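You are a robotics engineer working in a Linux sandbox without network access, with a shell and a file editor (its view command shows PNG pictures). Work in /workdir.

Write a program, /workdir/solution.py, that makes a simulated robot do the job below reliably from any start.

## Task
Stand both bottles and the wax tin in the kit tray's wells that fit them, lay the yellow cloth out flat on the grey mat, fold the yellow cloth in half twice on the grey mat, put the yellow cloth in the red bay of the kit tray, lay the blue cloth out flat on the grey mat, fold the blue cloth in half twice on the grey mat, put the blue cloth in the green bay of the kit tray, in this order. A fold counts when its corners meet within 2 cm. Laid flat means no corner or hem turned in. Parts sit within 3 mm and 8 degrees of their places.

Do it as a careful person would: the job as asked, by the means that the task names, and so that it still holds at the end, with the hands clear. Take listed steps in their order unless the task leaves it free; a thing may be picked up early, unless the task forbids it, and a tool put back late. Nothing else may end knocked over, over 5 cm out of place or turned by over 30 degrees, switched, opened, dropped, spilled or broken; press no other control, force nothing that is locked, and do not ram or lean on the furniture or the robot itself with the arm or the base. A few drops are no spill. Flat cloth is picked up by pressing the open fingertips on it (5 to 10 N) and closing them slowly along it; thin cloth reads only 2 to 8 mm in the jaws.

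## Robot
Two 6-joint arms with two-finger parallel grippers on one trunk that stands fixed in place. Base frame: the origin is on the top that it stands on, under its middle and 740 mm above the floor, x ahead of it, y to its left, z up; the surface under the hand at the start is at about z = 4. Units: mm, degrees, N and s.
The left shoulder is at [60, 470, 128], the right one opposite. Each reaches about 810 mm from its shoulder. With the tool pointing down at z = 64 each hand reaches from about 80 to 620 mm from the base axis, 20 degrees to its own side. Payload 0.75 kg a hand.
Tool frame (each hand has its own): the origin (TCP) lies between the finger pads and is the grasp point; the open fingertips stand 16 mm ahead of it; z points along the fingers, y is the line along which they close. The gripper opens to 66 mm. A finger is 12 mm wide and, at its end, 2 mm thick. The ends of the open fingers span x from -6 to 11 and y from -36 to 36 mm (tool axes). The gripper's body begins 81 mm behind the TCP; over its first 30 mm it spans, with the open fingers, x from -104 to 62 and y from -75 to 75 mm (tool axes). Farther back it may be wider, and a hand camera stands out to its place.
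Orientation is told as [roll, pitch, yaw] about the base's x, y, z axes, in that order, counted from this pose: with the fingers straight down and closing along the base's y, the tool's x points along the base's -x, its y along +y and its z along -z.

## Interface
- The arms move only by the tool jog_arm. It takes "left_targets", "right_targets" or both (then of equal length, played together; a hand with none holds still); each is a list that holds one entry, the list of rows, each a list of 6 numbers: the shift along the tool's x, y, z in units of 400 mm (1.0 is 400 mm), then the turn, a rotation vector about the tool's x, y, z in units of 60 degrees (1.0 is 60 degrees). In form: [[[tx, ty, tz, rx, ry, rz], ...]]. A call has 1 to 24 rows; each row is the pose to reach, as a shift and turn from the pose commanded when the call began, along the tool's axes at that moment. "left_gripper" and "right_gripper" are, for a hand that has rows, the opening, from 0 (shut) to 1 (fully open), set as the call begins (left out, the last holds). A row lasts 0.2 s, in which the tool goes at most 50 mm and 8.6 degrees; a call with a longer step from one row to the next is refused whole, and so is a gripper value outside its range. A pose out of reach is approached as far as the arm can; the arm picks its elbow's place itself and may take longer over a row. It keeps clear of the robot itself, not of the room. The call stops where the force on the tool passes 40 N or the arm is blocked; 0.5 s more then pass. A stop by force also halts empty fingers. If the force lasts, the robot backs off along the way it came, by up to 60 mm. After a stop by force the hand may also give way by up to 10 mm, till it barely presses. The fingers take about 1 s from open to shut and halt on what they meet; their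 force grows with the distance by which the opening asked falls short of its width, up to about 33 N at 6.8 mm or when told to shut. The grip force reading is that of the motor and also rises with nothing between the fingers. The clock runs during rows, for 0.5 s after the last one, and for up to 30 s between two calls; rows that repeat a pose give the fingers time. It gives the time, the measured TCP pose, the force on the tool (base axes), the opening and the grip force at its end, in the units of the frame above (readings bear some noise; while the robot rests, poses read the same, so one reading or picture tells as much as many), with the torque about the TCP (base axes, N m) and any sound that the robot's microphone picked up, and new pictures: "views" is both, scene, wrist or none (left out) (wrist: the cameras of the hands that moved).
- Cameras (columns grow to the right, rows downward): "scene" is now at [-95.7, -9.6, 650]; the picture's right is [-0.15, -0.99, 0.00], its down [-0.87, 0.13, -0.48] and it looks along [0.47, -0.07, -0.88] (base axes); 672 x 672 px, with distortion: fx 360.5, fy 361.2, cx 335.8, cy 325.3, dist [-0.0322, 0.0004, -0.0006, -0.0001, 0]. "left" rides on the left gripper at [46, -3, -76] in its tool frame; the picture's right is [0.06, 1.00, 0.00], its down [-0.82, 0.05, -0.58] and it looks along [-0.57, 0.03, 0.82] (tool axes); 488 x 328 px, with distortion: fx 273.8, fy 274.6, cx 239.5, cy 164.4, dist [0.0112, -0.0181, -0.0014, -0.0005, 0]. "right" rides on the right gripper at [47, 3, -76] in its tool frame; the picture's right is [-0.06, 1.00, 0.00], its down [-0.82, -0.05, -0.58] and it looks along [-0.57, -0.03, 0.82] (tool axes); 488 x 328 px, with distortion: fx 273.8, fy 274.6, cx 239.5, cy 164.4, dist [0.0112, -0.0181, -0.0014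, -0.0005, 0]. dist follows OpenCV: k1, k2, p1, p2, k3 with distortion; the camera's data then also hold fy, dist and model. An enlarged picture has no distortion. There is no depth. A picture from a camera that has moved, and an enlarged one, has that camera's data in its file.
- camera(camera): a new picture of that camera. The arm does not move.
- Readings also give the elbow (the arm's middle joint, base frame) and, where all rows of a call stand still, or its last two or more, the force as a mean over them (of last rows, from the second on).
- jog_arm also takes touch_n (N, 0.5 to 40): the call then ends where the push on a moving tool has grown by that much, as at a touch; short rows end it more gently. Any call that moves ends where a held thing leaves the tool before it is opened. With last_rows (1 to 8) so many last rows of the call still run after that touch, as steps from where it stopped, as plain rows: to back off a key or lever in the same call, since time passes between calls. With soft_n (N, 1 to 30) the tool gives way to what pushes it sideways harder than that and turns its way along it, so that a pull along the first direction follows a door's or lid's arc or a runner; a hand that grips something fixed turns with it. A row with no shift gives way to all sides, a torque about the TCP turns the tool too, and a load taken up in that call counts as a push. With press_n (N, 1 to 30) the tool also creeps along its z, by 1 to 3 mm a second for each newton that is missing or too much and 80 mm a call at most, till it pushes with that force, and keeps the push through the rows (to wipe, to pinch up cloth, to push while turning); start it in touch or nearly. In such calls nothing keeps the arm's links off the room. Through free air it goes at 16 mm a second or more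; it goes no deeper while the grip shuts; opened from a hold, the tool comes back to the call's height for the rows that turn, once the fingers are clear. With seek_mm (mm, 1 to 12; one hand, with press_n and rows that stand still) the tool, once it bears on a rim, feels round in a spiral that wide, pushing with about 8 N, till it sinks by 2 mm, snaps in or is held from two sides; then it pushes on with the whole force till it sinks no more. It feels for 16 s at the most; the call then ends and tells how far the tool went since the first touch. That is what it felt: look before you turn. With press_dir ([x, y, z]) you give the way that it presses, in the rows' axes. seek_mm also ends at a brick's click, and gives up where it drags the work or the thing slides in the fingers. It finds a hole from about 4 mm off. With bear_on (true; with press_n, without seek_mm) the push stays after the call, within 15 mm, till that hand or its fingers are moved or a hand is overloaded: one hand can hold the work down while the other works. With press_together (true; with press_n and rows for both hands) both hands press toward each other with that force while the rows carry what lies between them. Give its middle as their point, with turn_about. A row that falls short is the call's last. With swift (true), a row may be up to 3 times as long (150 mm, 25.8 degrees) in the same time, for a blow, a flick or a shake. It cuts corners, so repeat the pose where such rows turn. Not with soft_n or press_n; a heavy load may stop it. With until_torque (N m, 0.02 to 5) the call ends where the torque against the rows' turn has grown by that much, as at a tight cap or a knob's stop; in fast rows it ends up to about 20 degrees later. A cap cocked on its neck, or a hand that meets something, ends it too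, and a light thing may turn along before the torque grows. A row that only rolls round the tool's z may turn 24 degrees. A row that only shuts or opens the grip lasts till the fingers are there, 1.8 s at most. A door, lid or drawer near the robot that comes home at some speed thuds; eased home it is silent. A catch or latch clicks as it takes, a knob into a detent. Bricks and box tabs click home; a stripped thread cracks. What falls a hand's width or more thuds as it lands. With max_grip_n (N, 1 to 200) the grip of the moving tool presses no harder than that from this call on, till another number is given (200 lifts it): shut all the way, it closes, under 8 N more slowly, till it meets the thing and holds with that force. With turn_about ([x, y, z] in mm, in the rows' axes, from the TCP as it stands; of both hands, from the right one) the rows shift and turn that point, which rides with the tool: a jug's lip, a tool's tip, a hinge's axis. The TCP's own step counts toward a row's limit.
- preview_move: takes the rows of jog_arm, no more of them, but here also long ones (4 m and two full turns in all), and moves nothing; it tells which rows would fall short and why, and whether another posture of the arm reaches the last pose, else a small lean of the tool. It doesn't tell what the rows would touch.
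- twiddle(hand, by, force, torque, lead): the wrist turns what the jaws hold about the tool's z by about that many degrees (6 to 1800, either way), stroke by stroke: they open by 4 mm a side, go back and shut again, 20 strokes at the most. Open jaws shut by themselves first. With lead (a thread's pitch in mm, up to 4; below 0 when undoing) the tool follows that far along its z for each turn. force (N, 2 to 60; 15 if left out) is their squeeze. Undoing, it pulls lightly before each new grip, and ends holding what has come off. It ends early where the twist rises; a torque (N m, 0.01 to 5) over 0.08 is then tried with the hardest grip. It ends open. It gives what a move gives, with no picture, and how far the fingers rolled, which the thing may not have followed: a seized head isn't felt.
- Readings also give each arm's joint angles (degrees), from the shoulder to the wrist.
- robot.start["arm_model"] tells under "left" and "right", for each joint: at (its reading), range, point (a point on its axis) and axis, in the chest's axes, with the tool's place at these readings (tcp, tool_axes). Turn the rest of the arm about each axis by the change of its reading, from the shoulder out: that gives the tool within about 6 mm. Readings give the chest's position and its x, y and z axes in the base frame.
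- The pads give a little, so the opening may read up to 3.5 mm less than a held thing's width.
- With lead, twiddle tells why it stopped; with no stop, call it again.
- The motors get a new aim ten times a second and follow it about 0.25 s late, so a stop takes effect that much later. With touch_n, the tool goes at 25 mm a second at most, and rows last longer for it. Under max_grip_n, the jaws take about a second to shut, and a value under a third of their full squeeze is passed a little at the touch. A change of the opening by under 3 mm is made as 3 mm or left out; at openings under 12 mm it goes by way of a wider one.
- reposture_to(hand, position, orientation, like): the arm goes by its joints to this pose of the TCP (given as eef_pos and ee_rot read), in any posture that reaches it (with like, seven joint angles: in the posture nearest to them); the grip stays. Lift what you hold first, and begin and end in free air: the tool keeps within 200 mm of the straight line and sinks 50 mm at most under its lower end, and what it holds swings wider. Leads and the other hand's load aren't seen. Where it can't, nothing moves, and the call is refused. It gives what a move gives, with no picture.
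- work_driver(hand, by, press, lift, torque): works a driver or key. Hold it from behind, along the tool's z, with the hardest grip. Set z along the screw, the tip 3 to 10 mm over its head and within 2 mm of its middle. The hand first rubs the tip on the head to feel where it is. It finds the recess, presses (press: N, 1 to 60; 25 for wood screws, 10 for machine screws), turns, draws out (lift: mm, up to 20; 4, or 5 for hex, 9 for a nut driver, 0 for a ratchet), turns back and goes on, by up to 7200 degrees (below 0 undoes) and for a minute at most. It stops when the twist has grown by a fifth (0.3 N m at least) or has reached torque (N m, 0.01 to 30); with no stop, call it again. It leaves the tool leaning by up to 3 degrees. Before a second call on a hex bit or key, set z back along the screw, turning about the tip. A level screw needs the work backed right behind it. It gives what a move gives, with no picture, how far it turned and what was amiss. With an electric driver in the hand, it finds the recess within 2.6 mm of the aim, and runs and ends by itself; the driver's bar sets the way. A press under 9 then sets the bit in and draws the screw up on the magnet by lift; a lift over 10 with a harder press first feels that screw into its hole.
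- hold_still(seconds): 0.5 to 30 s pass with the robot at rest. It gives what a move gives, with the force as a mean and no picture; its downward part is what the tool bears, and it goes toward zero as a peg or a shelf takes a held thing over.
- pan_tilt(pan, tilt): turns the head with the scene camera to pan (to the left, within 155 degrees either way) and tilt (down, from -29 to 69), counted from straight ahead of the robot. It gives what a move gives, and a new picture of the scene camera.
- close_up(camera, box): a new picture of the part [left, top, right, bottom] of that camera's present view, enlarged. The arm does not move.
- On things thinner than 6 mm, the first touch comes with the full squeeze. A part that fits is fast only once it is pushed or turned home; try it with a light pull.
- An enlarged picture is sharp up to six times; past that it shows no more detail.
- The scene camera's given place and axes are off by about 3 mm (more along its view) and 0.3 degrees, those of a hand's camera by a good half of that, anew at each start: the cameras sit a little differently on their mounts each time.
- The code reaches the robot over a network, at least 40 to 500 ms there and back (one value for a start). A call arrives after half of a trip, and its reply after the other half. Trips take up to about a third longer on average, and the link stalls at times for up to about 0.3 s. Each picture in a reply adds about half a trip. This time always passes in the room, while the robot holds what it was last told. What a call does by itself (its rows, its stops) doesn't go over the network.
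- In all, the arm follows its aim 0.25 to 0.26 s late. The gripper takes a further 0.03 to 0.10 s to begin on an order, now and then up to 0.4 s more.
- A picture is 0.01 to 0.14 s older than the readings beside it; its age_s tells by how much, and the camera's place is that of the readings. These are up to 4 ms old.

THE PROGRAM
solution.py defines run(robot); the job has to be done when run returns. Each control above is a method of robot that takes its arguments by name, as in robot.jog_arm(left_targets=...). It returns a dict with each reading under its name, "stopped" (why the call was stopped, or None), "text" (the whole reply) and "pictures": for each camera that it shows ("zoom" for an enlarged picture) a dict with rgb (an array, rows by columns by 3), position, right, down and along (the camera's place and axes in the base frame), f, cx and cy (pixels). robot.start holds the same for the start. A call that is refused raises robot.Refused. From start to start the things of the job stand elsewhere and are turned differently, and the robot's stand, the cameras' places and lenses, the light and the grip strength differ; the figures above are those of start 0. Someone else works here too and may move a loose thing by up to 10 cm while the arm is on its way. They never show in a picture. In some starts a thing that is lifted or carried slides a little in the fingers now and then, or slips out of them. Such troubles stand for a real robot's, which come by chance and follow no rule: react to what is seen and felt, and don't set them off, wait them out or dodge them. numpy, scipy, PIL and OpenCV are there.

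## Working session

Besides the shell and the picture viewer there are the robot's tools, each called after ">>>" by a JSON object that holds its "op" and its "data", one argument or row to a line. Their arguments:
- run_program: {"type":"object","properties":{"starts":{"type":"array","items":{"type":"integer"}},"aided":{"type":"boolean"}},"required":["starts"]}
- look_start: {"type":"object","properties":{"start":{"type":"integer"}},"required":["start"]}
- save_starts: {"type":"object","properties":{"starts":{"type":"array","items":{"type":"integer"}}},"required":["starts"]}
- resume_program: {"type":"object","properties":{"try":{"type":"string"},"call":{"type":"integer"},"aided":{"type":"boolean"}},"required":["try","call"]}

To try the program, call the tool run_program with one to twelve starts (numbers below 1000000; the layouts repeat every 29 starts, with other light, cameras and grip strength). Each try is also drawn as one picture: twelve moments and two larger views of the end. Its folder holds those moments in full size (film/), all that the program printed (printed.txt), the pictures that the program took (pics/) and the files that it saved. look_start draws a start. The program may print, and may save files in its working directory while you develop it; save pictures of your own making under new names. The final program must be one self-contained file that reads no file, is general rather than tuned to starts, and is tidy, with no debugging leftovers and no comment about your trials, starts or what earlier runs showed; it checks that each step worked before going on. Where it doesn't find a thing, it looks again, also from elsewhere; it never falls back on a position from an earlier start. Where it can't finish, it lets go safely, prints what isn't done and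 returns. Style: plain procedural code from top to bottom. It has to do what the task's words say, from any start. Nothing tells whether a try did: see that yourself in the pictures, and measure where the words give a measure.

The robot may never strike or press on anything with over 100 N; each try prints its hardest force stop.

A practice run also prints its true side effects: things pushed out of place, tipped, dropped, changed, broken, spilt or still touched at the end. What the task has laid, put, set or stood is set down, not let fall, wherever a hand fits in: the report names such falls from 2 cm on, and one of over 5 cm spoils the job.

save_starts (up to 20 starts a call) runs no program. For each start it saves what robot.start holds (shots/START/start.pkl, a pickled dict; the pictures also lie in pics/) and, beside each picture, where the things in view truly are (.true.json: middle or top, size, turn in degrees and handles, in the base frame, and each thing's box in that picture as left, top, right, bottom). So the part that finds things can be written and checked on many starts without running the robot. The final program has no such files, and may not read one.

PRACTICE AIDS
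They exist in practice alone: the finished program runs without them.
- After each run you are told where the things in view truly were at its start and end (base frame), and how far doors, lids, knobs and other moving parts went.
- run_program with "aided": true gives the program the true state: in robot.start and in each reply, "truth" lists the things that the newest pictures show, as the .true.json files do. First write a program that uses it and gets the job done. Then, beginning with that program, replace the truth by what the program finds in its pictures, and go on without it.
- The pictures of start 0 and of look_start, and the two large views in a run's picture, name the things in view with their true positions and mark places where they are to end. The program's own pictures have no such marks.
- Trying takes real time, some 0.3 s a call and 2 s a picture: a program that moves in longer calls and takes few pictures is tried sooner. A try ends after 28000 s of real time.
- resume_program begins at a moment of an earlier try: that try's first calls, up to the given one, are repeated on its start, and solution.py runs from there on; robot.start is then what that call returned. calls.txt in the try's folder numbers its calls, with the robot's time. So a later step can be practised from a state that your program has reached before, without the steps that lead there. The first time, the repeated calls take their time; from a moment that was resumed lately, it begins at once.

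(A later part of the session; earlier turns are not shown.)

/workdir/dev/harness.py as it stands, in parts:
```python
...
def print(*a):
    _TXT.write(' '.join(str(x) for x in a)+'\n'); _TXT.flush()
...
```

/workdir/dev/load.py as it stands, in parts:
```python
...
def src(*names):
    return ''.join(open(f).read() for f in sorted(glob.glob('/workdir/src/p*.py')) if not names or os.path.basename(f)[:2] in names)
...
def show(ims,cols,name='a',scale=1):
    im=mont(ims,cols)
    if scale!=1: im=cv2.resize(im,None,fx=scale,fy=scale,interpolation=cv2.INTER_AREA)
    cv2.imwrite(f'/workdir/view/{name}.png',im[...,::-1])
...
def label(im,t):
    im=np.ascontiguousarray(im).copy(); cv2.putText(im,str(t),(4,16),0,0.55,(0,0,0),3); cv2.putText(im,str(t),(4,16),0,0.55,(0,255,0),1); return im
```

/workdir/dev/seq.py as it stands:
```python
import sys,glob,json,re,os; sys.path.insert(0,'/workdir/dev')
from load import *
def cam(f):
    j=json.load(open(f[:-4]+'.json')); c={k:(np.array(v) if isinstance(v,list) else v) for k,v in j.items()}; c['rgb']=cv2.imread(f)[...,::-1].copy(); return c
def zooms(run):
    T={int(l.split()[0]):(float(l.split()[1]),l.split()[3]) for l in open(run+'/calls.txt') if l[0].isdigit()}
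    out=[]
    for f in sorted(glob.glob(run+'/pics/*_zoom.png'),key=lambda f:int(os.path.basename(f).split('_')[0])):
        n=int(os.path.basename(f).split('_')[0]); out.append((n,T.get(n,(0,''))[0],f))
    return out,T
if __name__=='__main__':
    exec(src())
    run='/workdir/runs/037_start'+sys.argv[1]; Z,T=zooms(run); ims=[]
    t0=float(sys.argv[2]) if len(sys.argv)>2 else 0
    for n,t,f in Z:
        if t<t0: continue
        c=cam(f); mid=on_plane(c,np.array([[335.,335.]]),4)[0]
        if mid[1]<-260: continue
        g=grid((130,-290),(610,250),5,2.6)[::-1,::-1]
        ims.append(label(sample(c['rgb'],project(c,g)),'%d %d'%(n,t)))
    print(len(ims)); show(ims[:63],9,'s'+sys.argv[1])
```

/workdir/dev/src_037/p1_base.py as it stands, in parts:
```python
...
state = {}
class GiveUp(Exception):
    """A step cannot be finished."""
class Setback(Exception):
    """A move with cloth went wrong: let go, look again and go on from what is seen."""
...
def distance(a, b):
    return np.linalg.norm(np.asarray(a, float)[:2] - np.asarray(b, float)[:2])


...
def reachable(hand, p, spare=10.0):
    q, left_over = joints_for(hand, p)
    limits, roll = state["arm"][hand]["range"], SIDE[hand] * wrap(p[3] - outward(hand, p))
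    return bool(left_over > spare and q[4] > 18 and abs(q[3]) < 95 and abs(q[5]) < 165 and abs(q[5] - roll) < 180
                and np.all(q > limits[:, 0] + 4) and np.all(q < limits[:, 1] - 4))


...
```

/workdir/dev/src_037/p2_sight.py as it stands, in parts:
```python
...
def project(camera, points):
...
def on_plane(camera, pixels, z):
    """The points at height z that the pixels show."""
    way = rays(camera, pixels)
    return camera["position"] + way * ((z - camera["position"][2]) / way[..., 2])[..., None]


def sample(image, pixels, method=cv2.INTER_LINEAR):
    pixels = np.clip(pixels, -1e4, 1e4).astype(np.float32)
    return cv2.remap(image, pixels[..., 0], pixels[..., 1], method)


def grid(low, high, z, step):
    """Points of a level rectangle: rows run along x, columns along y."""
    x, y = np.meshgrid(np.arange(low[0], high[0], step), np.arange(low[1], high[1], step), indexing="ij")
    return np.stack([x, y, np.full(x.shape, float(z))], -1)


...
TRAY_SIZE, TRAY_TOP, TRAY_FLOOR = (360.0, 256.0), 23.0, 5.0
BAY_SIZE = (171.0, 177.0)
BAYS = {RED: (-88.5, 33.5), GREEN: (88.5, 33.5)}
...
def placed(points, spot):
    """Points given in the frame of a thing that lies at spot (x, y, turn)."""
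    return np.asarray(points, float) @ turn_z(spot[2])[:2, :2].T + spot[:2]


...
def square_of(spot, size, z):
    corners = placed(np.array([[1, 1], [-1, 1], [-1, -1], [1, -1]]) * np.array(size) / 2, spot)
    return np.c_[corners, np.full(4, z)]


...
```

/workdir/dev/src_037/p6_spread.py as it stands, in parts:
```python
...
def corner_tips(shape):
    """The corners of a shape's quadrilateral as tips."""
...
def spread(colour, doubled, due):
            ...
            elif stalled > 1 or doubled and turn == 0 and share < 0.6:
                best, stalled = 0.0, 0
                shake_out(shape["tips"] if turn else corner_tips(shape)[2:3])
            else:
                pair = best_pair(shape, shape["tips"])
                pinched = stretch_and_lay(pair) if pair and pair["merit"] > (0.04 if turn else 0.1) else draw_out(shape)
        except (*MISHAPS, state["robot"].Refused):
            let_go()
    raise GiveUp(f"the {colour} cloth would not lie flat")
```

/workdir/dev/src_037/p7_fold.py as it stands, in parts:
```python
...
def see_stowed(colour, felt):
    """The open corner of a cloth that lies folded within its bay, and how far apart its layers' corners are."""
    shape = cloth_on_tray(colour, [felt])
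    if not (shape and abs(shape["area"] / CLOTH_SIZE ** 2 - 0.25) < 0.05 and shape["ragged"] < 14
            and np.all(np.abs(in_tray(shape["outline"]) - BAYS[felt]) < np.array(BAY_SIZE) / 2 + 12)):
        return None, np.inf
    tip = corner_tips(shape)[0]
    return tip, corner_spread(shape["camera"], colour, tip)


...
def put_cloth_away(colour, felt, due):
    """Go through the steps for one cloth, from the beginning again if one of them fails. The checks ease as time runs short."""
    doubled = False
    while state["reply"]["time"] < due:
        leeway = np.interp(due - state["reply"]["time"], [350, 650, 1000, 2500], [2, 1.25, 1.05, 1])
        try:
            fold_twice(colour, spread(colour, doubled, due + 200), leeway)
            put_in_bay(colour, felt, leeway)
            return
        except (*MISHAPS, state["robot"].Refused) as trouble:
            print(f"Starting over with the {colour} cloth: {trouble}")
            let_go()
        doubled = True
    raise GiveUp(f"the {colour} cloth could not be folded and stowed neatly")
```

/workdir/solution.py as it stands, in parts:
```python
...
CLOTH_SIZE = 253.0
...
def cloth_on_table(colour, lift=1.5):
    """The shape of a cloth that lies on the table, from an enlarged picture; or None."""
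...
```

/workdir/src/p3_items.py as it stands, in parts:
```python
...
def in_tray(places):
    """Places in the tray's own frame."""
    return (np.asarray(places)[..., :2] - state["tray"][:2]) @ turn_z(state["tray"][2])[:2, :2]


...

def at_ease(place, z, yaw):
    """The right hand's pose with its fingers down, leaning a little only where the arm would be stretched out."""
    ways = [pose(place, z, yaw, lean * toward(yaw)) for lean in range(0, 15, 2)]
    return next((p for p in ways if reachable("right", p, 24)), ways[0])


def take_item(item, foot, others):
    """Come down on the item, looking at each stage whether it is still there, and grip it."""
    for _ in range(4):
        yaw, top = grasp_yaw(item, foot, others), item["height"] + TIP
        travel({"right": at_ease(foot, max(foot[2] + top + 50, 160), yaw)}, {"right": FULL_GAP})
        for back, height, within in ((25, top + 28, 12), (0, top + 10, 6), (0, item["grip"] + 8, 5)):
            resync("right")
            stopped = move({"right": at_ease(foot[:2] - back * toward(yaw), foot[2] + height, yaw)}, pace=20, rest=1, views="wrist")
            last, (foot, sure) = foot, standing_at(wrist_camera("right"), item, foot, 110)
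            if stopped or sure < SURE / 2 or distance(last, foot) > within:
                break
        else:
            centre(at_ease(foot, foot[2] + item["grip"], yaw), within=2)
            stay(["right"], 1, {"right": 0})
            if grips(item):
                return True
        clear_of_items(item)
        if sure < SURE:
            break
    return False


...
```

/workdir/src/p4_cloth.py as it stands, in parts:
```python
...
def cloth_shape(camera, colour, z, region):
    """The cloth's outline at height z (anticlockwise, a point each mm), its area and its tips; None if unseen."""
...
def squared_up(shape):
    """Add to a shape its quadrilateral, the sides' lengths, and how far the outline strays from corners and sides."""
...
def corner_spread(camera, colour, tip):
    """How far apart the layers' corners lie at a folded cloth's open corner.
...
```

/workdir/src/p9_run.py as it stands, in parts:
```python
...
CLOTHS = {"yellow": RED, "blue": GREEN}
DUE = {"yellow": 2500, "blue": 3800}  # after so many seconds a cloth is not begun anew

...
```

View /workdir/view/s205.png

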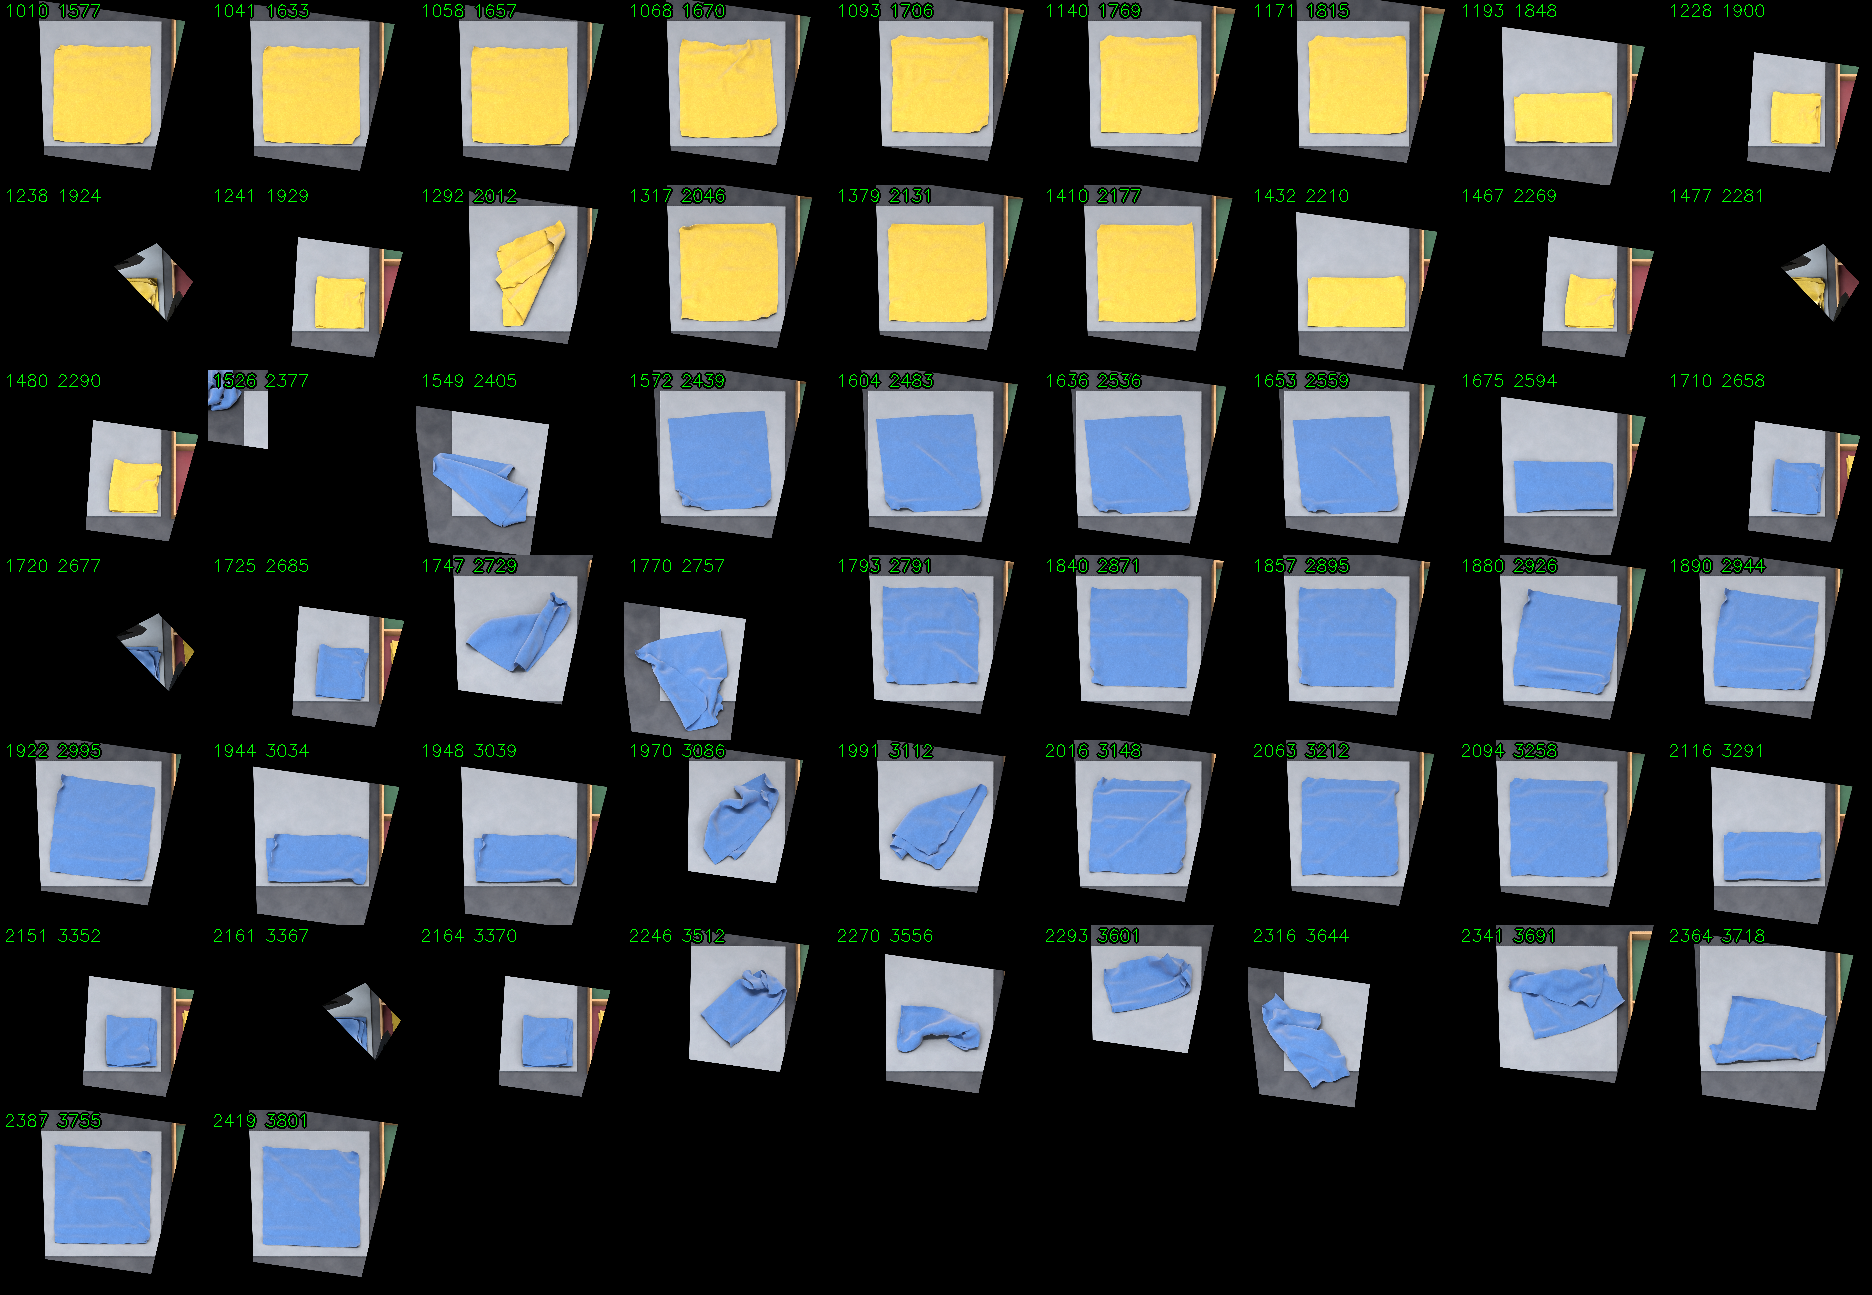

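```bash
cd /workdir; python3 - <<'E'
def edit(p,*pairs):
    s=open(p).read()
    for a,b in pairs:
        assert s.count(a)==1,a
        s=s.replace(a,b)
    open(p,'w').write(s)
edit('src/p3_items.py',('def at_ease(place, z, yaw):','def at_ease(place, z, yaw, spare=24):'),('range(0, 15, 2)','range(0, 21, 2)'),('reachable("right", p, 24)','reachable("right", p, spare)'),
 ('item["grip"], yaw), within=2)','item["grip"], yaw, 12), within=2)'))
edit('src/p6_spread.py',('raise GiveUp(f"the {colour} cloth would not lie flat")','raise Setback("it would not lie flat")'))
edit('src/p7_fold.py',('print(f"Starting over with the {colour} cloth: {trouble}")','print(f"The {colour} cloth has to be done again: {trouble}")'))
E
cat > /tmp/b.py <<'E'
import sys; sys.path.insert(0,'/workdir/dev')
from seq import *
exec(src()); ims=[]
for s,tray in ((200,(404,-330)),(206,(404,-380)),(208,(304,-330)),(210,(355,-380)),(203,(355,-330))):
    Z,T=zooms(f'/workdir/runs/037_start{s}'); state['tray']=np.r_[tray,0.]; prev=-99
    for n,t,f in Z:
        c=cam(f)
        if n<150 or c['rgb'].shape[0]!=672 or c['f']<1900: continue
        mid=on_plane(c,np.array([[335.,335.]]),5)[0]
        for colour,felt in CLOTHS.items():
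            b=placed(BAYS[felt],state['tray'])
            if distance(mid,b)<35:
                region=square_of(np.r_[b,0],np.add(BAY_SIZE,50),TRAY_TOP); sh=cloth_shape(c,colour,11,region)
                if not sh: continue
                sh=squared_up(sh); ext=(np.abs(in_tray(sh['outline'])-BAYS[felt])-np.array(BAY_SIZE)/2).max()
                g=corner_spread(c,colour,corner_tips(sh)[0])
                im=sample(c['rgb'],project(c,grid(b-100,b+100,11,1.1)[::-1,::-1]))
                im=label(im,'%d %d G%.0f'%(s,n,g)); cv2.putText(im,'a%.2f r%.0f e%.0f'%(sh['area']/253**2,sh['ragged'],ext),(4,176),0,0.5,(255,255,255),1); ims.append(im)
print(len(ims)); show(ims,10,'a')
E
python3 /tmp/b.py
```

```text
0
Traceback (most recent call last):
  File "/tmp/b.py", line 19, in <module>
    print(len(ims)); show(ims,10,'a')
                     ~~~~^^^^^^^^^^^^
  File "/workdir/dev/load.py", line 7, in show
    im=mont(ims,cols)
  File "/workdir/dev/mont.py", line 4, in mont
    h=max(i.shape[0] for i in ims); w=max(i.shape[1] for i in ims)
ValueError: max() iterable argument is empty
```

View /workdir/view/a.png

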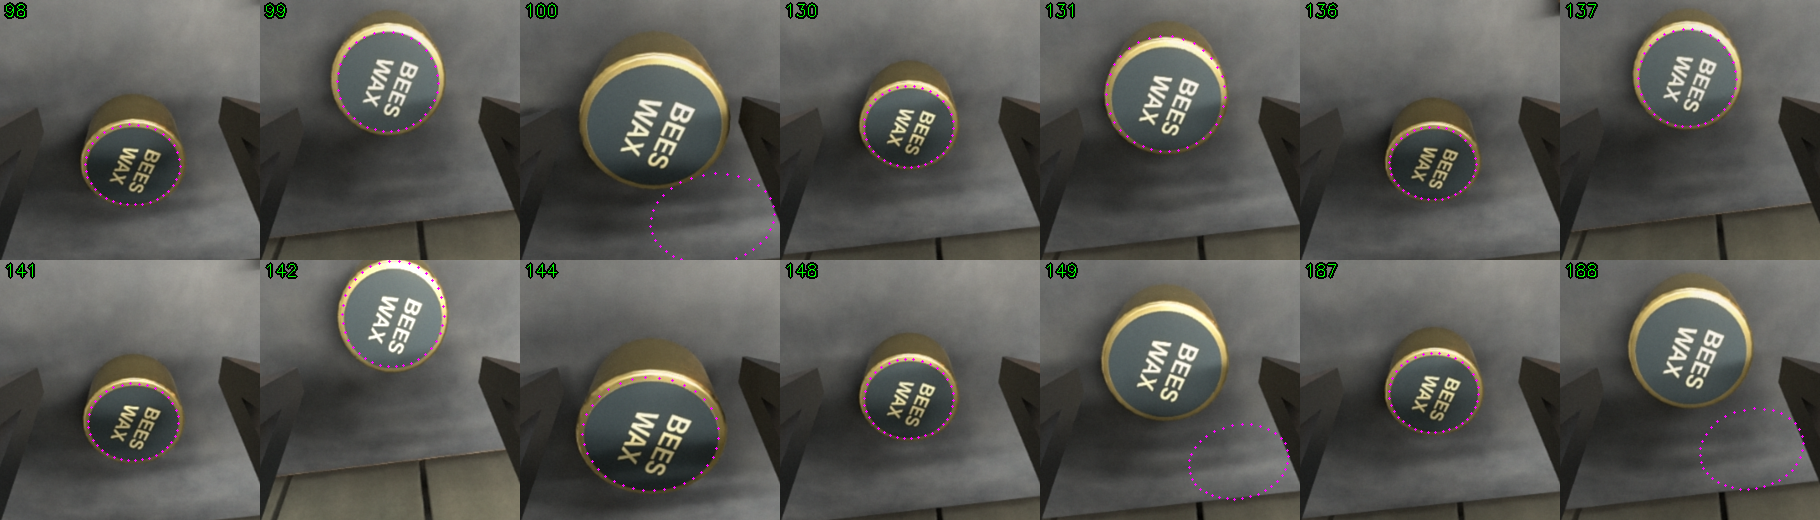

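```bash
cd /workdir; sed -i "s/c\['f'\]<1900/c['f']<1500/; s/distance(mid,b)<35/distance(mid,b)<45/" /tmp/b.py; python3 /tmp/b.py
```

```text
30
```

View /workdir/view/a.png

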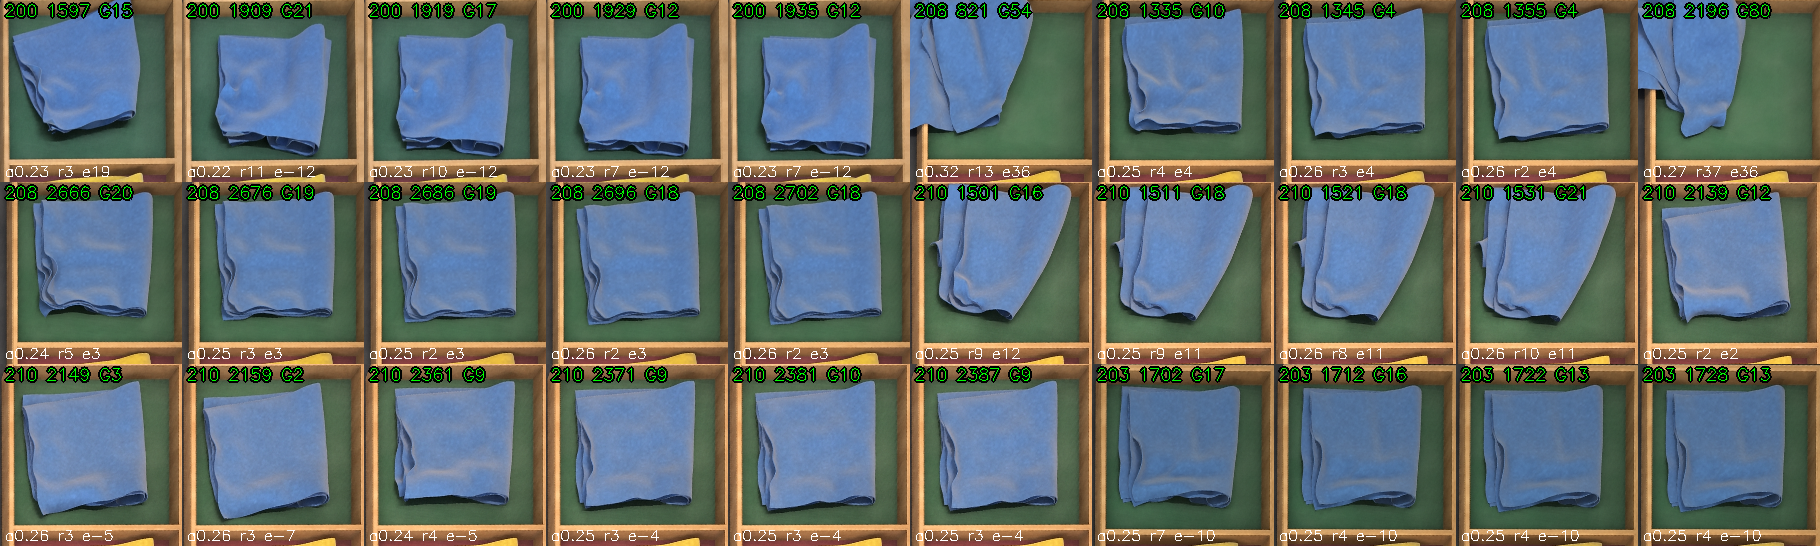

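```bash
cd /workdir; python3 - <<'E'
def edit(p,*pairs):
    s=open(p).read()
    for a,b in pairs:
        assert s.count(a)==1,a
        s=s.replace(a,b)
    open(p,'w').write(s)
edit('src/p7_fold.py',('''and shape["ragged"] < 14
''','''and shape["ragged"] < 14
            and np.abs(shape["sides"] - CLOTH_SIZE / 2).max() < 28
'''))
edit('src/p9_run.py',('"yellow": 2500, "blue": 3800','"yellow": 6200, "blue": 9600'))
E
cat src/p*.py > dev/final.py; sed 's/"yellow": 6200, "blue": 9600/"yellow": 520, "blue": 780/' dev/final.py > solution.py; python3 dev/check.py u; diff dev/final.py solution.py
cat > /tmp/z.py <<'E'
import sys; sys.path.insert(0,'/workdir/dev')
from seq import *
exec(src())
# mock: enlarge the wide picture
for s,n in ((204,291),(209,484),(201,377),(206,208)):
    run=f'/workdir/runs/037_start{s}/pics/'; c=cam(run+'%03d_scene.png'%n); z=cam(run+'%03d_zoom.png'%(n+1))
    state.update(mat=np.array([395,-60 if s in(201,206) else -10,0.]),scene=c); state['tray']=state['mat']+[10,-320,0]
    calls=[]; park=lambda *a:0; scene_picture=lambda:c
    def scene_zoom(points,margin=12):
        px=project(c,points); calls.append((margin,round(max(np.ptp(px,axis=0).max()+2*margin,112)))); return z
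    sh=cloth_on_table('yellow'); print(s,calls,sh and sh['sides'])
E
python3 /tmp/z.py
```

```text
undefined: set()
unused: ['run'] []
1909c1909
< DUE = {"yellow": 6200, "blue": 9600}  # after so many seconds a cloth is not begun anew
---
> DUE = {"yellow": 520, "blue": 780}  # after so many seconds a cloth is not begun anew
204 [(12, 112), (30, 165), (12, 129), (30, 165)] [253.51 251.87 258.08 231.45]
209 [(12, 131), (30, 185), (12, 149), (30, 185)] [259.62 249.25 252.17 236.13]
201 [(12, 112), (30, 162), (12, 126), (30, 162)] [246.04 215.7  236.39 175.73]
206 [(12, 125)] [257.23 253.53 250.48 249.92]
```

>>> {"op": "run_program", "data": {
  "starts": [201,204,207,209,231,236,300,301,302,303],
  "aided": false
}}

```text
start 201: the program ran to its end; ended at 883 s after 480 calls; force stops 0; side effects: none; picture: runs/038_start201/film.png
truly, at the start (base frame, mm): white polish bottle middle [187.0, -591.0, 55.0], turned 139.0 degrees; lemon oil bottle middle [583.0, -598.0, 43.0], turned -89.0 degrees; wax tin middle [306.0, -616.0, 17.0], turned 102.0 degrees; yellow cloth middle [285.0, 241.0, 15.0], its own corners [[263.0, 266.0, 1.0], [200.0, 182.0, 2.0], [288.0, 107.0, 1.0], [380.0, 260.0, 1.0]], 44% lying open; grey mat top [395.0, -60.0, 4.0], turned -90.0 degrees; red bay of the kit tray top [316.0, -347.0, 5.0], turned -90.0 degrees; blue cloth middle [527.0, 274.0, 17.0], its own corners [[434.0, 285.0, 1.0], [512.0, 258.0, 1.0], [622.0, 245.0, 1.0], [565.0, 379.0, 1.0]], 29% lying open; green bay of the kit tray top [493.0, -347.0, 5.0], turned -90.0 degrees
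truly, at the end (base frame, mm): white polish bottle middle [516.0, -470.0, 60.0], turned -171.0 degrees; lemon oil bottle middle [405.0, -470.0, 48.0], turned -79.0 degrees; wax tin middle [295.0, -470.0, 22.0], turned 135.0 degrees; yellow cloth middle [321.0, -345.0, 9.0], its own corners [[266.0, -281.0, 7.0], [269.0, -280.0, 6.0], [289.0, -286.0, 6.0], [265.0, -282.0, 11.0]], 26% lying open; grey mat top [395.0, -60.0, 4.0], turned -90.0 degrees; red bay of the kit tray top [316.0, -347.0, 5.0], turned -90.0 degrees; blue cloth middle [505.0, -338.0, 10.0], its own corners [[438.0, -294.0, 6.0], [439.0, -296.0, 18.0], [439.0, -293.0, 21.0], [443.0, -292.0, 21.0]], 25% lying open; green bay of the kit tray top [493.0, -346.0, 5.0], turned -90.0 degrees; kit tray middle [405.0, -380.0, 12.0], turned -90.0 degrees
The blue cloth has to be done again: it does not lie neatly in its bay
Stopped: the blue cloth could not be folded and stowed neatly
Not done: folding and stowing the blue cloth

start 204: the program ran to its end; ended at 572 s after 350 calls; force stops 0; side effects: none; picture: runs/038_start204/film.png
truly, at the start (base frame, mm): white polish bottle middle [180.0, -535.0, 55.0], turned 179.0 degrees; lemon oil bottle middle [386.0, -569.0, 43.0], turned -100.0 degrees; wax tin middle [266.0, -517.0, 17.0], turned 173.0 degrees; yellow cloth middle [287.0, 342.0, 17.0], its own corners [[278.0, 355.0, 1.0], [223.0, 269.0, 18.0], [318.0, 224.0, 1.0], [360.0, 449.0, 5.0]], 41% lying open; grey mat top [395.0, -10.0, 4.0], turned -90.0 degrees; red bay of the kit tray top [317.0, -297.0, 5.0], turned -90.0 degrees; blue cloth middle [554.0, 245.0, 14.0], its own corners [[470.0, 299.0, 1.0], [526.0, 255.0, 1.0], [649.0, 195.0, 1.0],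 [645.0, 319.0, 1.0]], 30% lying open; green bay of the kit tray top [494.0, -297.0, 5.0], turned -90.0 degrees; kit tray middle [405.0, -330.0, 12.0], turned -90.0 degrees
truly, at the end (base frame, mm): white polish bottle middle [516.0, -420.0, 60.0], turned -146.0 degrees; lemon oil bottle middle [405.0, -420.0, 48.0], turned -74.0 degrees; wax tin middle [295.0, -420.0, 22.0], turned -160.0 degrees; yellow cloth middle [325.0, -284.0, 12.0], its own corners [[260.0, -257.0, 7.0], [271.0, -248.0, 23.0], [254.0, -244.0, 15.0], [268.0, -254.0, 8.0]], 23% lying open; grey mat top [395.0, -10.0, 4.0], turned -90.0 degrees; red bay of the kit tray top [317.0, -296.0, 5.0], turned -90.0 degrees; blue cloth middle [554.0, 245.0, 14.0], its own corners [[470.0, 299.0, 1.0], [526.0, 255.0, 1.0], [649.0, 195.0, 1.0], [645.0, 319.0, 1.0]], 30% lying open; green bay of the kit tray top [494.0, -296.0, 5.0], turned -90.0 degrees; kit tray middle [405.0, -330.0, 12.0], turned -90.0 degrees
The yellow cloth has to be done again: its corners do not meet
Stopped: the yellow cloth could not be folded and stowed neatly
Not done: folding and stowing the yellow cloth
Not done: folding and stowing the blue cloth

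start 207: the program ran to its end; ended at 742 s after 382 calls; force stops 0; side effects: none; picture: runs/038_start207/film.png
truly, at the start (base frame, mm): white polish bottle middle [380.0, -519.0, 55.0], turned 83.0 degrees; lemon oil bottle middle [202.0, -551.0, 43.0], turned 93.0 degrees; wax tin middle [645.0, -528.0, 17.0], turned -30.0 degrees; yellow cloth middle [286.0, 326.0, 14.0], its own corners [[270.0, 340.0, 1.0], [186.0, 272.0, 2.0], [279.0, 204.0, 1.0], [377.0, 380.0, 1.0]], 43% lying open; grey mat top [395.0, -10.0, 4.0], turned -90.0 degrees; red bay of the kit tray top [316.0, -297.0, 5.0], turned -90.0 degrees; blue cloth middle [549.0, 260.0, 17.0], its own corners [[480.0, 307.0, 1.0], [532.0, 247.0, 1.0], [611.0, 166.0, 1.0], [550.0, 234.0, 42.0]], 25% lying open; green bay of the kit tray top [493.0, -297.0, 5.0], turned -90.0 degrees
truly, at the end (base frame, mm): white polish bottle middle [517.0, -419.0, 60.0], turned 98.0 degrees; lemon oil bottle middle [406.0, -419.0, 48.0], turned 132.0 degrees; wax tin middle [297.0, -419.0, 22.0], turned -11.0 degrees; yellow cloth middle [387.0, -27.0, 5.0], its own corners [[506.0, -158.0, 8.0], [520.0, 96.0, 5.0], [267.0, 103.0, 9.0], [261.0, -141.0, 18.0]], 97% lying open; grey mat top [395.0, -10.0, 4.0], turned -90.0 degrees; red bay of the kit tray top [318.0, -296.0, 5.0], turned -90.0 degrees; blue cloth middle [549.0, 260.0, 17.0], its own corners [[480.0, 307.0, 1.0], [532.0, 247.0, 1.0], [611.0, 166.0, 1.0], [550.0, 234.0, 42.0]], 25% lying open; green bay of the kit tray top [495.0, -296.0, 5.0], turned -90.0 degrees; kit tray middle [406.0, -329.0, 12.0], turned -90.0 degrees
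The yellow cloth has to be done again: it would not lie flat
Stopped: the yellow cloth could not be folded and stowed neatly
Not done: folding and stowing the yellow cloth
Not done: folding and stowing the blue cloth

start 209: the program ran to its end; ended at 752 s after 484 calls; force stops 0; side effects: none; picture: runs/038_start209/film.png
truly, at the start (base frame, mm): white polish bottle middle [371.0, -511.0, 55.0], turned -114.0 degrees; lemon oil bottle middle [472.0, -568.0, 43.0], turned 166.0 degrees; wax tin middle [204.0, -515.0, 17.0], turned -61.0 degrees; yellow cloth middle [264.0, 292.0, 15.0], its own corners [[224.0, 283.0, 1.0], [223.0, 194.0, 2.0], [325.0, 186.0, 8.0], [317.0, 374.0, 1.0]], 42% lying open; grey mat top [395.0, -10.0, 4.0], turned -90.0 degrees; red bay of the kit tray top [316.0, -297.0, 5.0], turned -90.0 degrees; blue cloth middle [568.0, 302.0, 15.0], its own corners [[482.0, 286.0, 1.0], [562.0, 287.0, 1.0], [677.0, 333.0, 1.0], [564.0, 417.0, 1.0]], 32% lying open; green bay of the kit tray top [493.0, -297.0, 5.0], turned -90.0 degrees; kit tray middle [405.0, -330.0, 12.0], turned -90.0 degrees
truly, at the end (base frame, mm): white polish bottle middle [517.0, -419.0, 60.0], turned -101.0 degrees; lemon oil bottle middle [407.0, -419.0, 48.0], turned -173.0 degrees; wax tin middle [296.0, -420.0, 22.0], turned -32.0 degrees; yellow cloth middle [448.0, -31.0, 8.0], its own corners [[386.0, -150.0, 12.0], [429.0, -160.0, 13.0], [378.0, 72.0, 5.0], [384.0, 96.0, 10.0]], 50% lying open; grey mat top [395.0, -10.0, 4.0], turned -90.0 degrees; red bay of the kit tray top [317.0, -296.0, 5.0], turned -90.0 degrees; blue cloth middle [568.0, 302.0, 15.0], its own corners [[482.0, 286.0, 1.0], [562.0, 287.0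, 1.0], [677.0, 333.0, 1.0], [564.0, 417.0, 1.0]], 32% lying open; green bay of the kit tray top [494.0, -296.0, 5.0], turned -90.0 degrees; kit tray middle [406.0, -330.0, 12.0], turned -90.0 degrees
The yellow cloth has to be done again: its fold is not even
The yellow cloth has to be done again: it would not lie flat
Stopped: the yellow cloth could not be folded and stowed neatly
Not done: folding and stowing the yellow cloth
Not done: folding and stowing the blue cloth

start 231: the program ran to its end; ended at 993 s after 571 calls; force stops 0; side effects: none; picture: runs/038_start231/film.png
truly, at the start (base frame, mm): white polish bottle middle [399.0, -593.0, 55.0], turned -121.0 degrees; lemon oil bottle middle [642.0, -429.0, 43.0], turned -95.0 degrees; wax tin middle [546.0, -571.0, 17.0], turned -24.0 degrees; yellow cloth middle [313.0, 317.0, 15.0], its own corners [[288.0, 341.0, 1.0], [257.0, 246.0, 23.0], [313.0, 242.0, 3.0], [404.0, 380.0, 1.0]], 40% lying open; grey mat top [395.0, -10.0, 4.0], turned -90.0 degrees; red bay of the kit tray top [316.0, -297.0, 5.0], turned -90.0 degrees; blue cloth middle [543.0, 263.0, 15.0], its own corners [[450.0, 244.0, 1.0], [525.0, 243.0, 1.0], [660.0, 285.0, 1.0], [550.0, 374.0, 1.0]], 32% lying open; green bay of the kit tray top [493.0, -297.0, 5.0], turned -90.0 degrees
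truly, at the end (base frame, mm): white polish bottle middle [516.0, -420.0, 60.0], turned -94.0 degrees; lemon oil bottle middle [404.0, -419.0, 48.0], turned -90.0 degrees; wax tin middle [295.0, -419.0, 22.0], turned -8.0 degrees; yellow cloth middle [325.0, -289.0, 9.0], its own corners [[262.0, -242.0, 6.0], [261.0, -238.0, 20.0], [259.0, -238.0, 7.0], [260.0, -235.0, 6.0]], 26% lying open; grey mat top [395.0, -10.0, 4.0], turned -90.0 degrees; red bay of the kit tray top [316.0, -297.0, 5.0], turned -90.0 degrees; blue cloth middle [529.0, -263.0, 21.0], its own corners [[619.0, -250.0, 13.0], [619.0, -250.0, 26.0], [448.0, -243.0, 6.0], [456.0, -248.0, 6.0]], 23% lying open; green bay of the kit tray top [493.0, -297.0, 5.0], turned -90.0 degrees; kit tray middle [405.0, -330.0, 12.0], turned -90.0 degrees
The blue cloth has to be done again: it does not lie neatly in its bay
Stopped: the blue cloth could not be folded and stowed neatly
Not done: folding and stowing the blue cloth

start 236: the program ran to its end; ended at 573 s after 317 calls; force stops 0; side effects: none; picture: runs/038_start236/film.png
truly, at the start (base frame, mm): white polish bottle middle [380.0, -519.0, 55.0], turned 83.0 degrees; lemon oil bottle middle [202.0, -551.0, 43.0], turned 93.0 degrees; wax tin middle [645.0, -528.0, 17.0], turned -30.0 degrees; yellow cloth middle [286.0, 326.0, 14.0], its own corners [[270.0, 340.0, 1.0], [186.0, 272.0, 2.0], [279.0, 204.0, 1.0], [377.0, 380.0, 1.0]], 43% lying open; grey mat top [395.0, -10.0, 4.0], turned -90.0 degrees; red bay of the kit tray top [316.0, -297.0, 5.0], turned -90.0 degrees; blue cloth middle [549.0, 260.0, 17.0], its own corners [[480.0, 307.0, 1.0], [532.0, 247.0, 1.0], [611.0, 166.0, 1.0], [550.0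, 234.0, 42.0]], 25% lying open; green bay of the kit tray top [493.0, -297.0, 5.0], turned -90.0 degrees
truly, at the end (base frame, mm): white polish bottle middle [516.0, -420.0, 60.0], turned 97.0 degrees; lemon oil bottle middle [405.0, -420.0, 48.0], turned 128.0 degrees; wax tin middle [296.0, -420.0, 22.0], turned -13.0 degrees; yellow cloth middle [328.0, -299.0, 15.0], its own corners [[277.0, -244.0, 21.0], [305.0, -314.0, 32.0], [297.0, -225.0, 6.0], [272.0, -248.0, 20.0]], 21% lying open; grey mat top [395.0, -10.0, 4.0], turned -90.0 degrees; red bay of the kit tray top [317.0, -296.0, 5.0], turned -90.0 degrees; blue cloth middle [549.0, 260.0, 17.0], its own corners [[480.0, 307.0, 1.0], [532.0, 247.0, 1.0], [611.0, 166.0, 1.0], [550.0, 234.0, 42.0]], 25% lying open; green bay of the kit tray top [494.0, -296.0, 5.0], turned -90.0 degrees; kit tray middle [405.0, -330.0, 12.0], turned -90.0 degrees
The yellow cloth has to be done again: it does not lie neatly in its bay
Stopped: the yellow cloth could not be folded and stowed neatly
Not done: folding and stowing the yellow cloth
Not done: folding and stowing the blue cloth

start 300: the program ran to its end; ended at 954 s after 580 calls; force stops 0; side effects: none; picture: runs/038_start300/film.png
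truly, at the start (base frame, mm): white polish bottle middle [352.0, -521.0, 55.0], turned 57.0 degrees; lemon oil bottle middle [366.0, -592.0, 43.0], turned 113.0 degrees; wax tin middle [572.0, -540.0, 17.0], turned -10.0 degrees; yellow cloth middle [265.0, 297.0, 19.0], its own corners [[269.0, 308.0, 1.0], [197.0, 236.0, 1.0], [241.0, 198.0, 1.0], [374.0, 306.0, 3.0]], 33% lying open; grey mat top [395.0, -10.0, 4.0], turned -90.0 degrees; red bay of the kit tray top [316.0, -297.0, 5.0], turned -90.0 degrees; blue cloth middle [519.0, 340.0, 16.0], its own corners [[428.0, 351.0, 1.0], [500.0, 332.0, 1.0], [613.0, 303.0, 1.0], [548.0, 346.0, 26.0]], 25% lying open; green bay of the kit tray top [493.0, -297.0, 5.0], turned -90.0 degrees; kit tray middle [405.0, -330.0, 12.0], turned -90.0 degrees
truly, at the end (base frame, mm): white polish bottle middle [516.0, -420.0, 60.0], turned 88.0 degrees; lemon oil bottle middle [404.0, -419.0, 48.0], turned 143.0 degrees; wax tin middle [294.0, -419.0, 22.0], turned 9.0 degrees; yellow cloth middle [325.0, -291.0, 8.0], its own corners [[256.0, -240.0, 8.0], [268.0, -250.0, 12.0], [254.0, -257.0, 8.0], [254.0, -246.0, 10.0]], 26% lying open; grey mat top [395.0, -10.0, 4.0], turned -90.0 degrees; red bay of the kit tray top [317.0, -296.0, 5.0], turned -90.0 degrees; blue cloth middle [491.0, -291.0, 9.0], its own corners [[424.0, -262.0, 10.0], [421.0, -255.0, 8.0], [419.0, -236.0, 6.0], [436.0, -252.0, 6.0]], 28% lying open; green bay of the kit tray top [494.0, -296.0, 5.0], turned -90.0 degrees; kit tray middle [405.0, -330.0, 12.0], turned -90.0 degrees
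Not done: keeping the yellow cloth neat in its bay
Not done: keeping the blue cloth neat in its bay

start 301: the program ran to its end; ended at 1133 s after 617 calls; force stops 0; side effects: none; picture: runs/038_start301/film.png
truly, at the start (base frame, mm): white polish bottle middle [486.0, -515.0, 55.0], turned 177.0 degrees; lemon oil bottle middle [530.0, -587.0, 43.0], turned -125.0 degrees; wax tin middle [355.0, -547.0, 17.0], turned -103.0 degrees; yellow cloth middle [278.0, 325.0, 15.0], its own corners [[269.0, 328.0, 1.0], [242.0, 234.0, 1.0], [299.0, 216.0, 1.0], [360.0, 433.0, 6.0]], 41% lying open; grey mat top [395.0, -10.0, 4.0], turned -90.0 degrees; red bay of the kit tray top [316.0, -297.0, 5.0], turned -90.0 degrees; blue cloth middle [565.0, 263.0, 14.0], its own corners [[470.0, 273.0, 1.0], [545.0, 260.0, 1.0], [678.0, 267.0, 1.0], [615.0, 357.0, 1.0]], 30% lying open; green bay of the kit tray top [493.0, -297.0, 5.0], turned -90.0 degrees; kit tray middle [405.0, -330.0, 12.0], turned -90.0 degrees
truly, at the end (base frame, mm): white polish bottle middle [516.0, -420.0, 60.0], turned -170.0 degrees; lemon oil bottle middle [405.0, -420.0, 48.0], turned -104.0 degrees; wax tin middle [295.0, -421.0, 22.0], turned -77.0 degrees; yellow cloth middle [327.0, -293.0, 9.0], its own corners [[258.0, -241.0, 6.0], [272.0, -259.0, 6.0], [259.0, -247.0, 10.0], [258.0, -243.0, 7.0]], 26% lying open; grey mat top [395.0, -10.0, 4.0], turned -90.0 degrees; red bay of the kit tray top [316.0, -298.0, 5.0], turned -90.0 degrees; blue cloth middle [500.0, -301.0, 10.0], its own corners [[426.0, -259.0, 8.0], [428.0, -264.0, 6.0], [523.0, -368.0, 7.0], [449.0, -252.0, 6.0]], 26% lying open; green bay of the kit tray top [493.0, -297.0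, 5.0], turned -90.0 degrees; kit tray middle [405.0, -331.0, 12.0], turned -90.0 degrees
The blue cloth has to be done again: its corners do not meet
Stopped: the blue cloth could not be folded and stowed neatly
Not done: folding and stowing the blue cloth

start 302: the program ran to its end; ended at 1027 s after 512 calls; force stops 0; side effects: none; picture: runs/038_start302/film.png
truly, at the start (base frame, mm): white polish bottle middle [405.0, -539.0, 55.0], turned -21.0 degrees; lemon oil bottle middle [279.0, -538.0, 43.0], turned 147.0 degrees; wax tin middle [188.0, -621.0, 17.0], turned 179.0 degrees; yellow cloth middle [280.0, 316.0, 14.0], its own corners [[263.0, 318.0, 1.0], [214.0, 227.0, 1.0], [335.0, 208.0, 1.0], [362.0, 419.0, 6.0]], 42% lying open; grey mat top [395.0, -10.0, 4.0], turned -90.0 degrees; red bay of the kit tray top [316.0, -297.0, 5.0], turned -90.0 degrees; blue cloth middle [510.0, 235.0, 15.0], its own corners [[419.0, 253.0, 1.0], [499.0, 224.0, 1.0], [618.0, 220.0, 1.0], [534.0, 346.0, 1.0]], 33% lying open; green bay of the kit tray top [493.0, -297.0, 5.0], turned -90.0 degrees; kit tray middle [405.0, -330.0, 12.0], turned -90.0 degrees
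truly, at the end (base frame, mm): white polish bottle middle [516.0, -420.0, 60.0], turned -3.0 degrees; lemon oil bottle middle [404.0, -420.0, 48.0], turned 173.0 degrees; wax tin middle [294.0, -419.0, 22.0], turned -94.0 degrees; yellow cloth middle [318.0, -294.0, 8.0], its own corners [[282.0, -240.0, 6.0], [270.0, -248.0, 6.0], [260.0, -233.0, 15.0], [266.0, -235.0, 23.0]], 26% lying open; grey mat top [395.0, -10.0, 4.0], turned -90.0 degrees; red bay of the kit tray top [316.0, -297.0, 5.0], turned -90.0 degrees; blue cloth middle [375.0, -22.0, 5.0], its own corners [[495.0, 86.0, 5.0], [482.0, -126.0, 12.0], [252.0, -142.0, 5.0], [252.0, 105.0, 17.0]], 96% lying open; green bay of the kit tray top [493.0, -297.0, 5.0], turned -90.0 degrees; kit tray middle [405.0, -330.0, 12.0], turned -90.0 degrees
The blue cloth has to be done again: it would not lie flat
Stopped: the blue cloth could not be folded and stowed neatly
Not done: folding and stowing the blue cloth

start 303: the program ran to its end; ended at 770 s after 450 calls; force stops 0; side effects: none; picture: runs/038_start303/film.png
truly, at the start (base frame, mm): white polish bottle middle [220.0, -589.0, 55.0], turned -39.0 degrees; lemon oil bottle middle [290.0, -532.0, 43.0], turned -8.0 degrees; wax tin middle [329.0, -600.0, 17.0], turned 152.0 degrees; yellow cloth middle [273.0, 299.0, 15.0], its own corners [[258.0, 315.0, 1.0], [217.0, 215.0, 1.0], [292.0, 184.0, 11.0], [368.0, 399.0, 5.0]], 44% lying open; grey mat top [395.0, -10.0, 4.0], turned -90.0 degrees; red bay of the kit tray top [316.0, -297.0, 5.0], turned -90.0 degrees; blue cloth middle [520.0, 306.0, 16.0], its own corners [[442.0, 343.0, 2.0], [501.0, 289.0, 1.0], [606.0, 250.0, 1.0], [504.0, 292.0, 40.0]],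 23% lying open; green bay of the kit tray top [493.0, -297.0, 5.0], turned -90.0 degrees; kit tray middle [405.0, -330.0, 12.0], turned -90.0 degrees
truly, at the end (base frame, mm): white polish bottle middle [515.0, -420.0, 60.0], turned 4.0 degrees; lemon oil bottle middle [404.0, -420.0, 48.0], turned 15.0 degrees; wax tin middle [295.0, -421.0, 22.0], turned -171.0 degrees; yellow cloth middle [327.0, -300.0, 12.0], its own corners [[268.0, -253.0, 6.0], [266.0, -253.0, 13.0], [284.0, -227.0, 6.0], [261.0, -265.0, 12.0]], 25% lying open; grey mat top [395.0, -10.0, 4.0], turned -90.0 degrees; red bay of the kit tray top [316.0, -297.0, 5.0], turned -90.0 degrees; blue cloth middle [520.0, 306.0, 16.0], its own corners [[442.0, 343.0, 2.0], [501.0, 289.0, 1.0], [606.0, 250.0, 1.0], [504.0, 292.0, 40.0]], 23% lying open; green bay of the kit tray top [493.0, -297.0, 5.0], turned -90.0 degrees; kit tray middle [405.0, -330.0, 12.0], turned -90.0 degrees
The yellow cloth has to be done again: its corners do not meet
Stopped: the yellow cloth could not be folded and stowed neatly
Not done: folding and stowing the yellow cloth
Not done: folding and stowing the blue cloth
```

```bash
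cd /workdir; cat src/p*.py > solution.py; diff solution.py dev/final.py && echo same; grep -n "^DUE" solution.py; python3 dev/check.py u; python3 -c "import ast;ast.parse(open('solution.py').read());print('ok')"; find . -name __pycache__ -maxdepth 2 -exec rm -rf {} +; wc -l solution.py; grep -n "open(\|imwrite\|truth\|pickle" solution.py; ls runs | tail -12
```

```text
same
1909:DUE = {"yellow": 6200, "blue": 9600}  # after so many seconds a cloth is not begun anew
undefined: set()
unused: ['run'] []
ok
1932 solution.py
037_start210
037_start211
038_start201
038_start204
038_start207
038_start209
038_start231
038_start236
038_start300
038_start301
038_start302
038_start303
```

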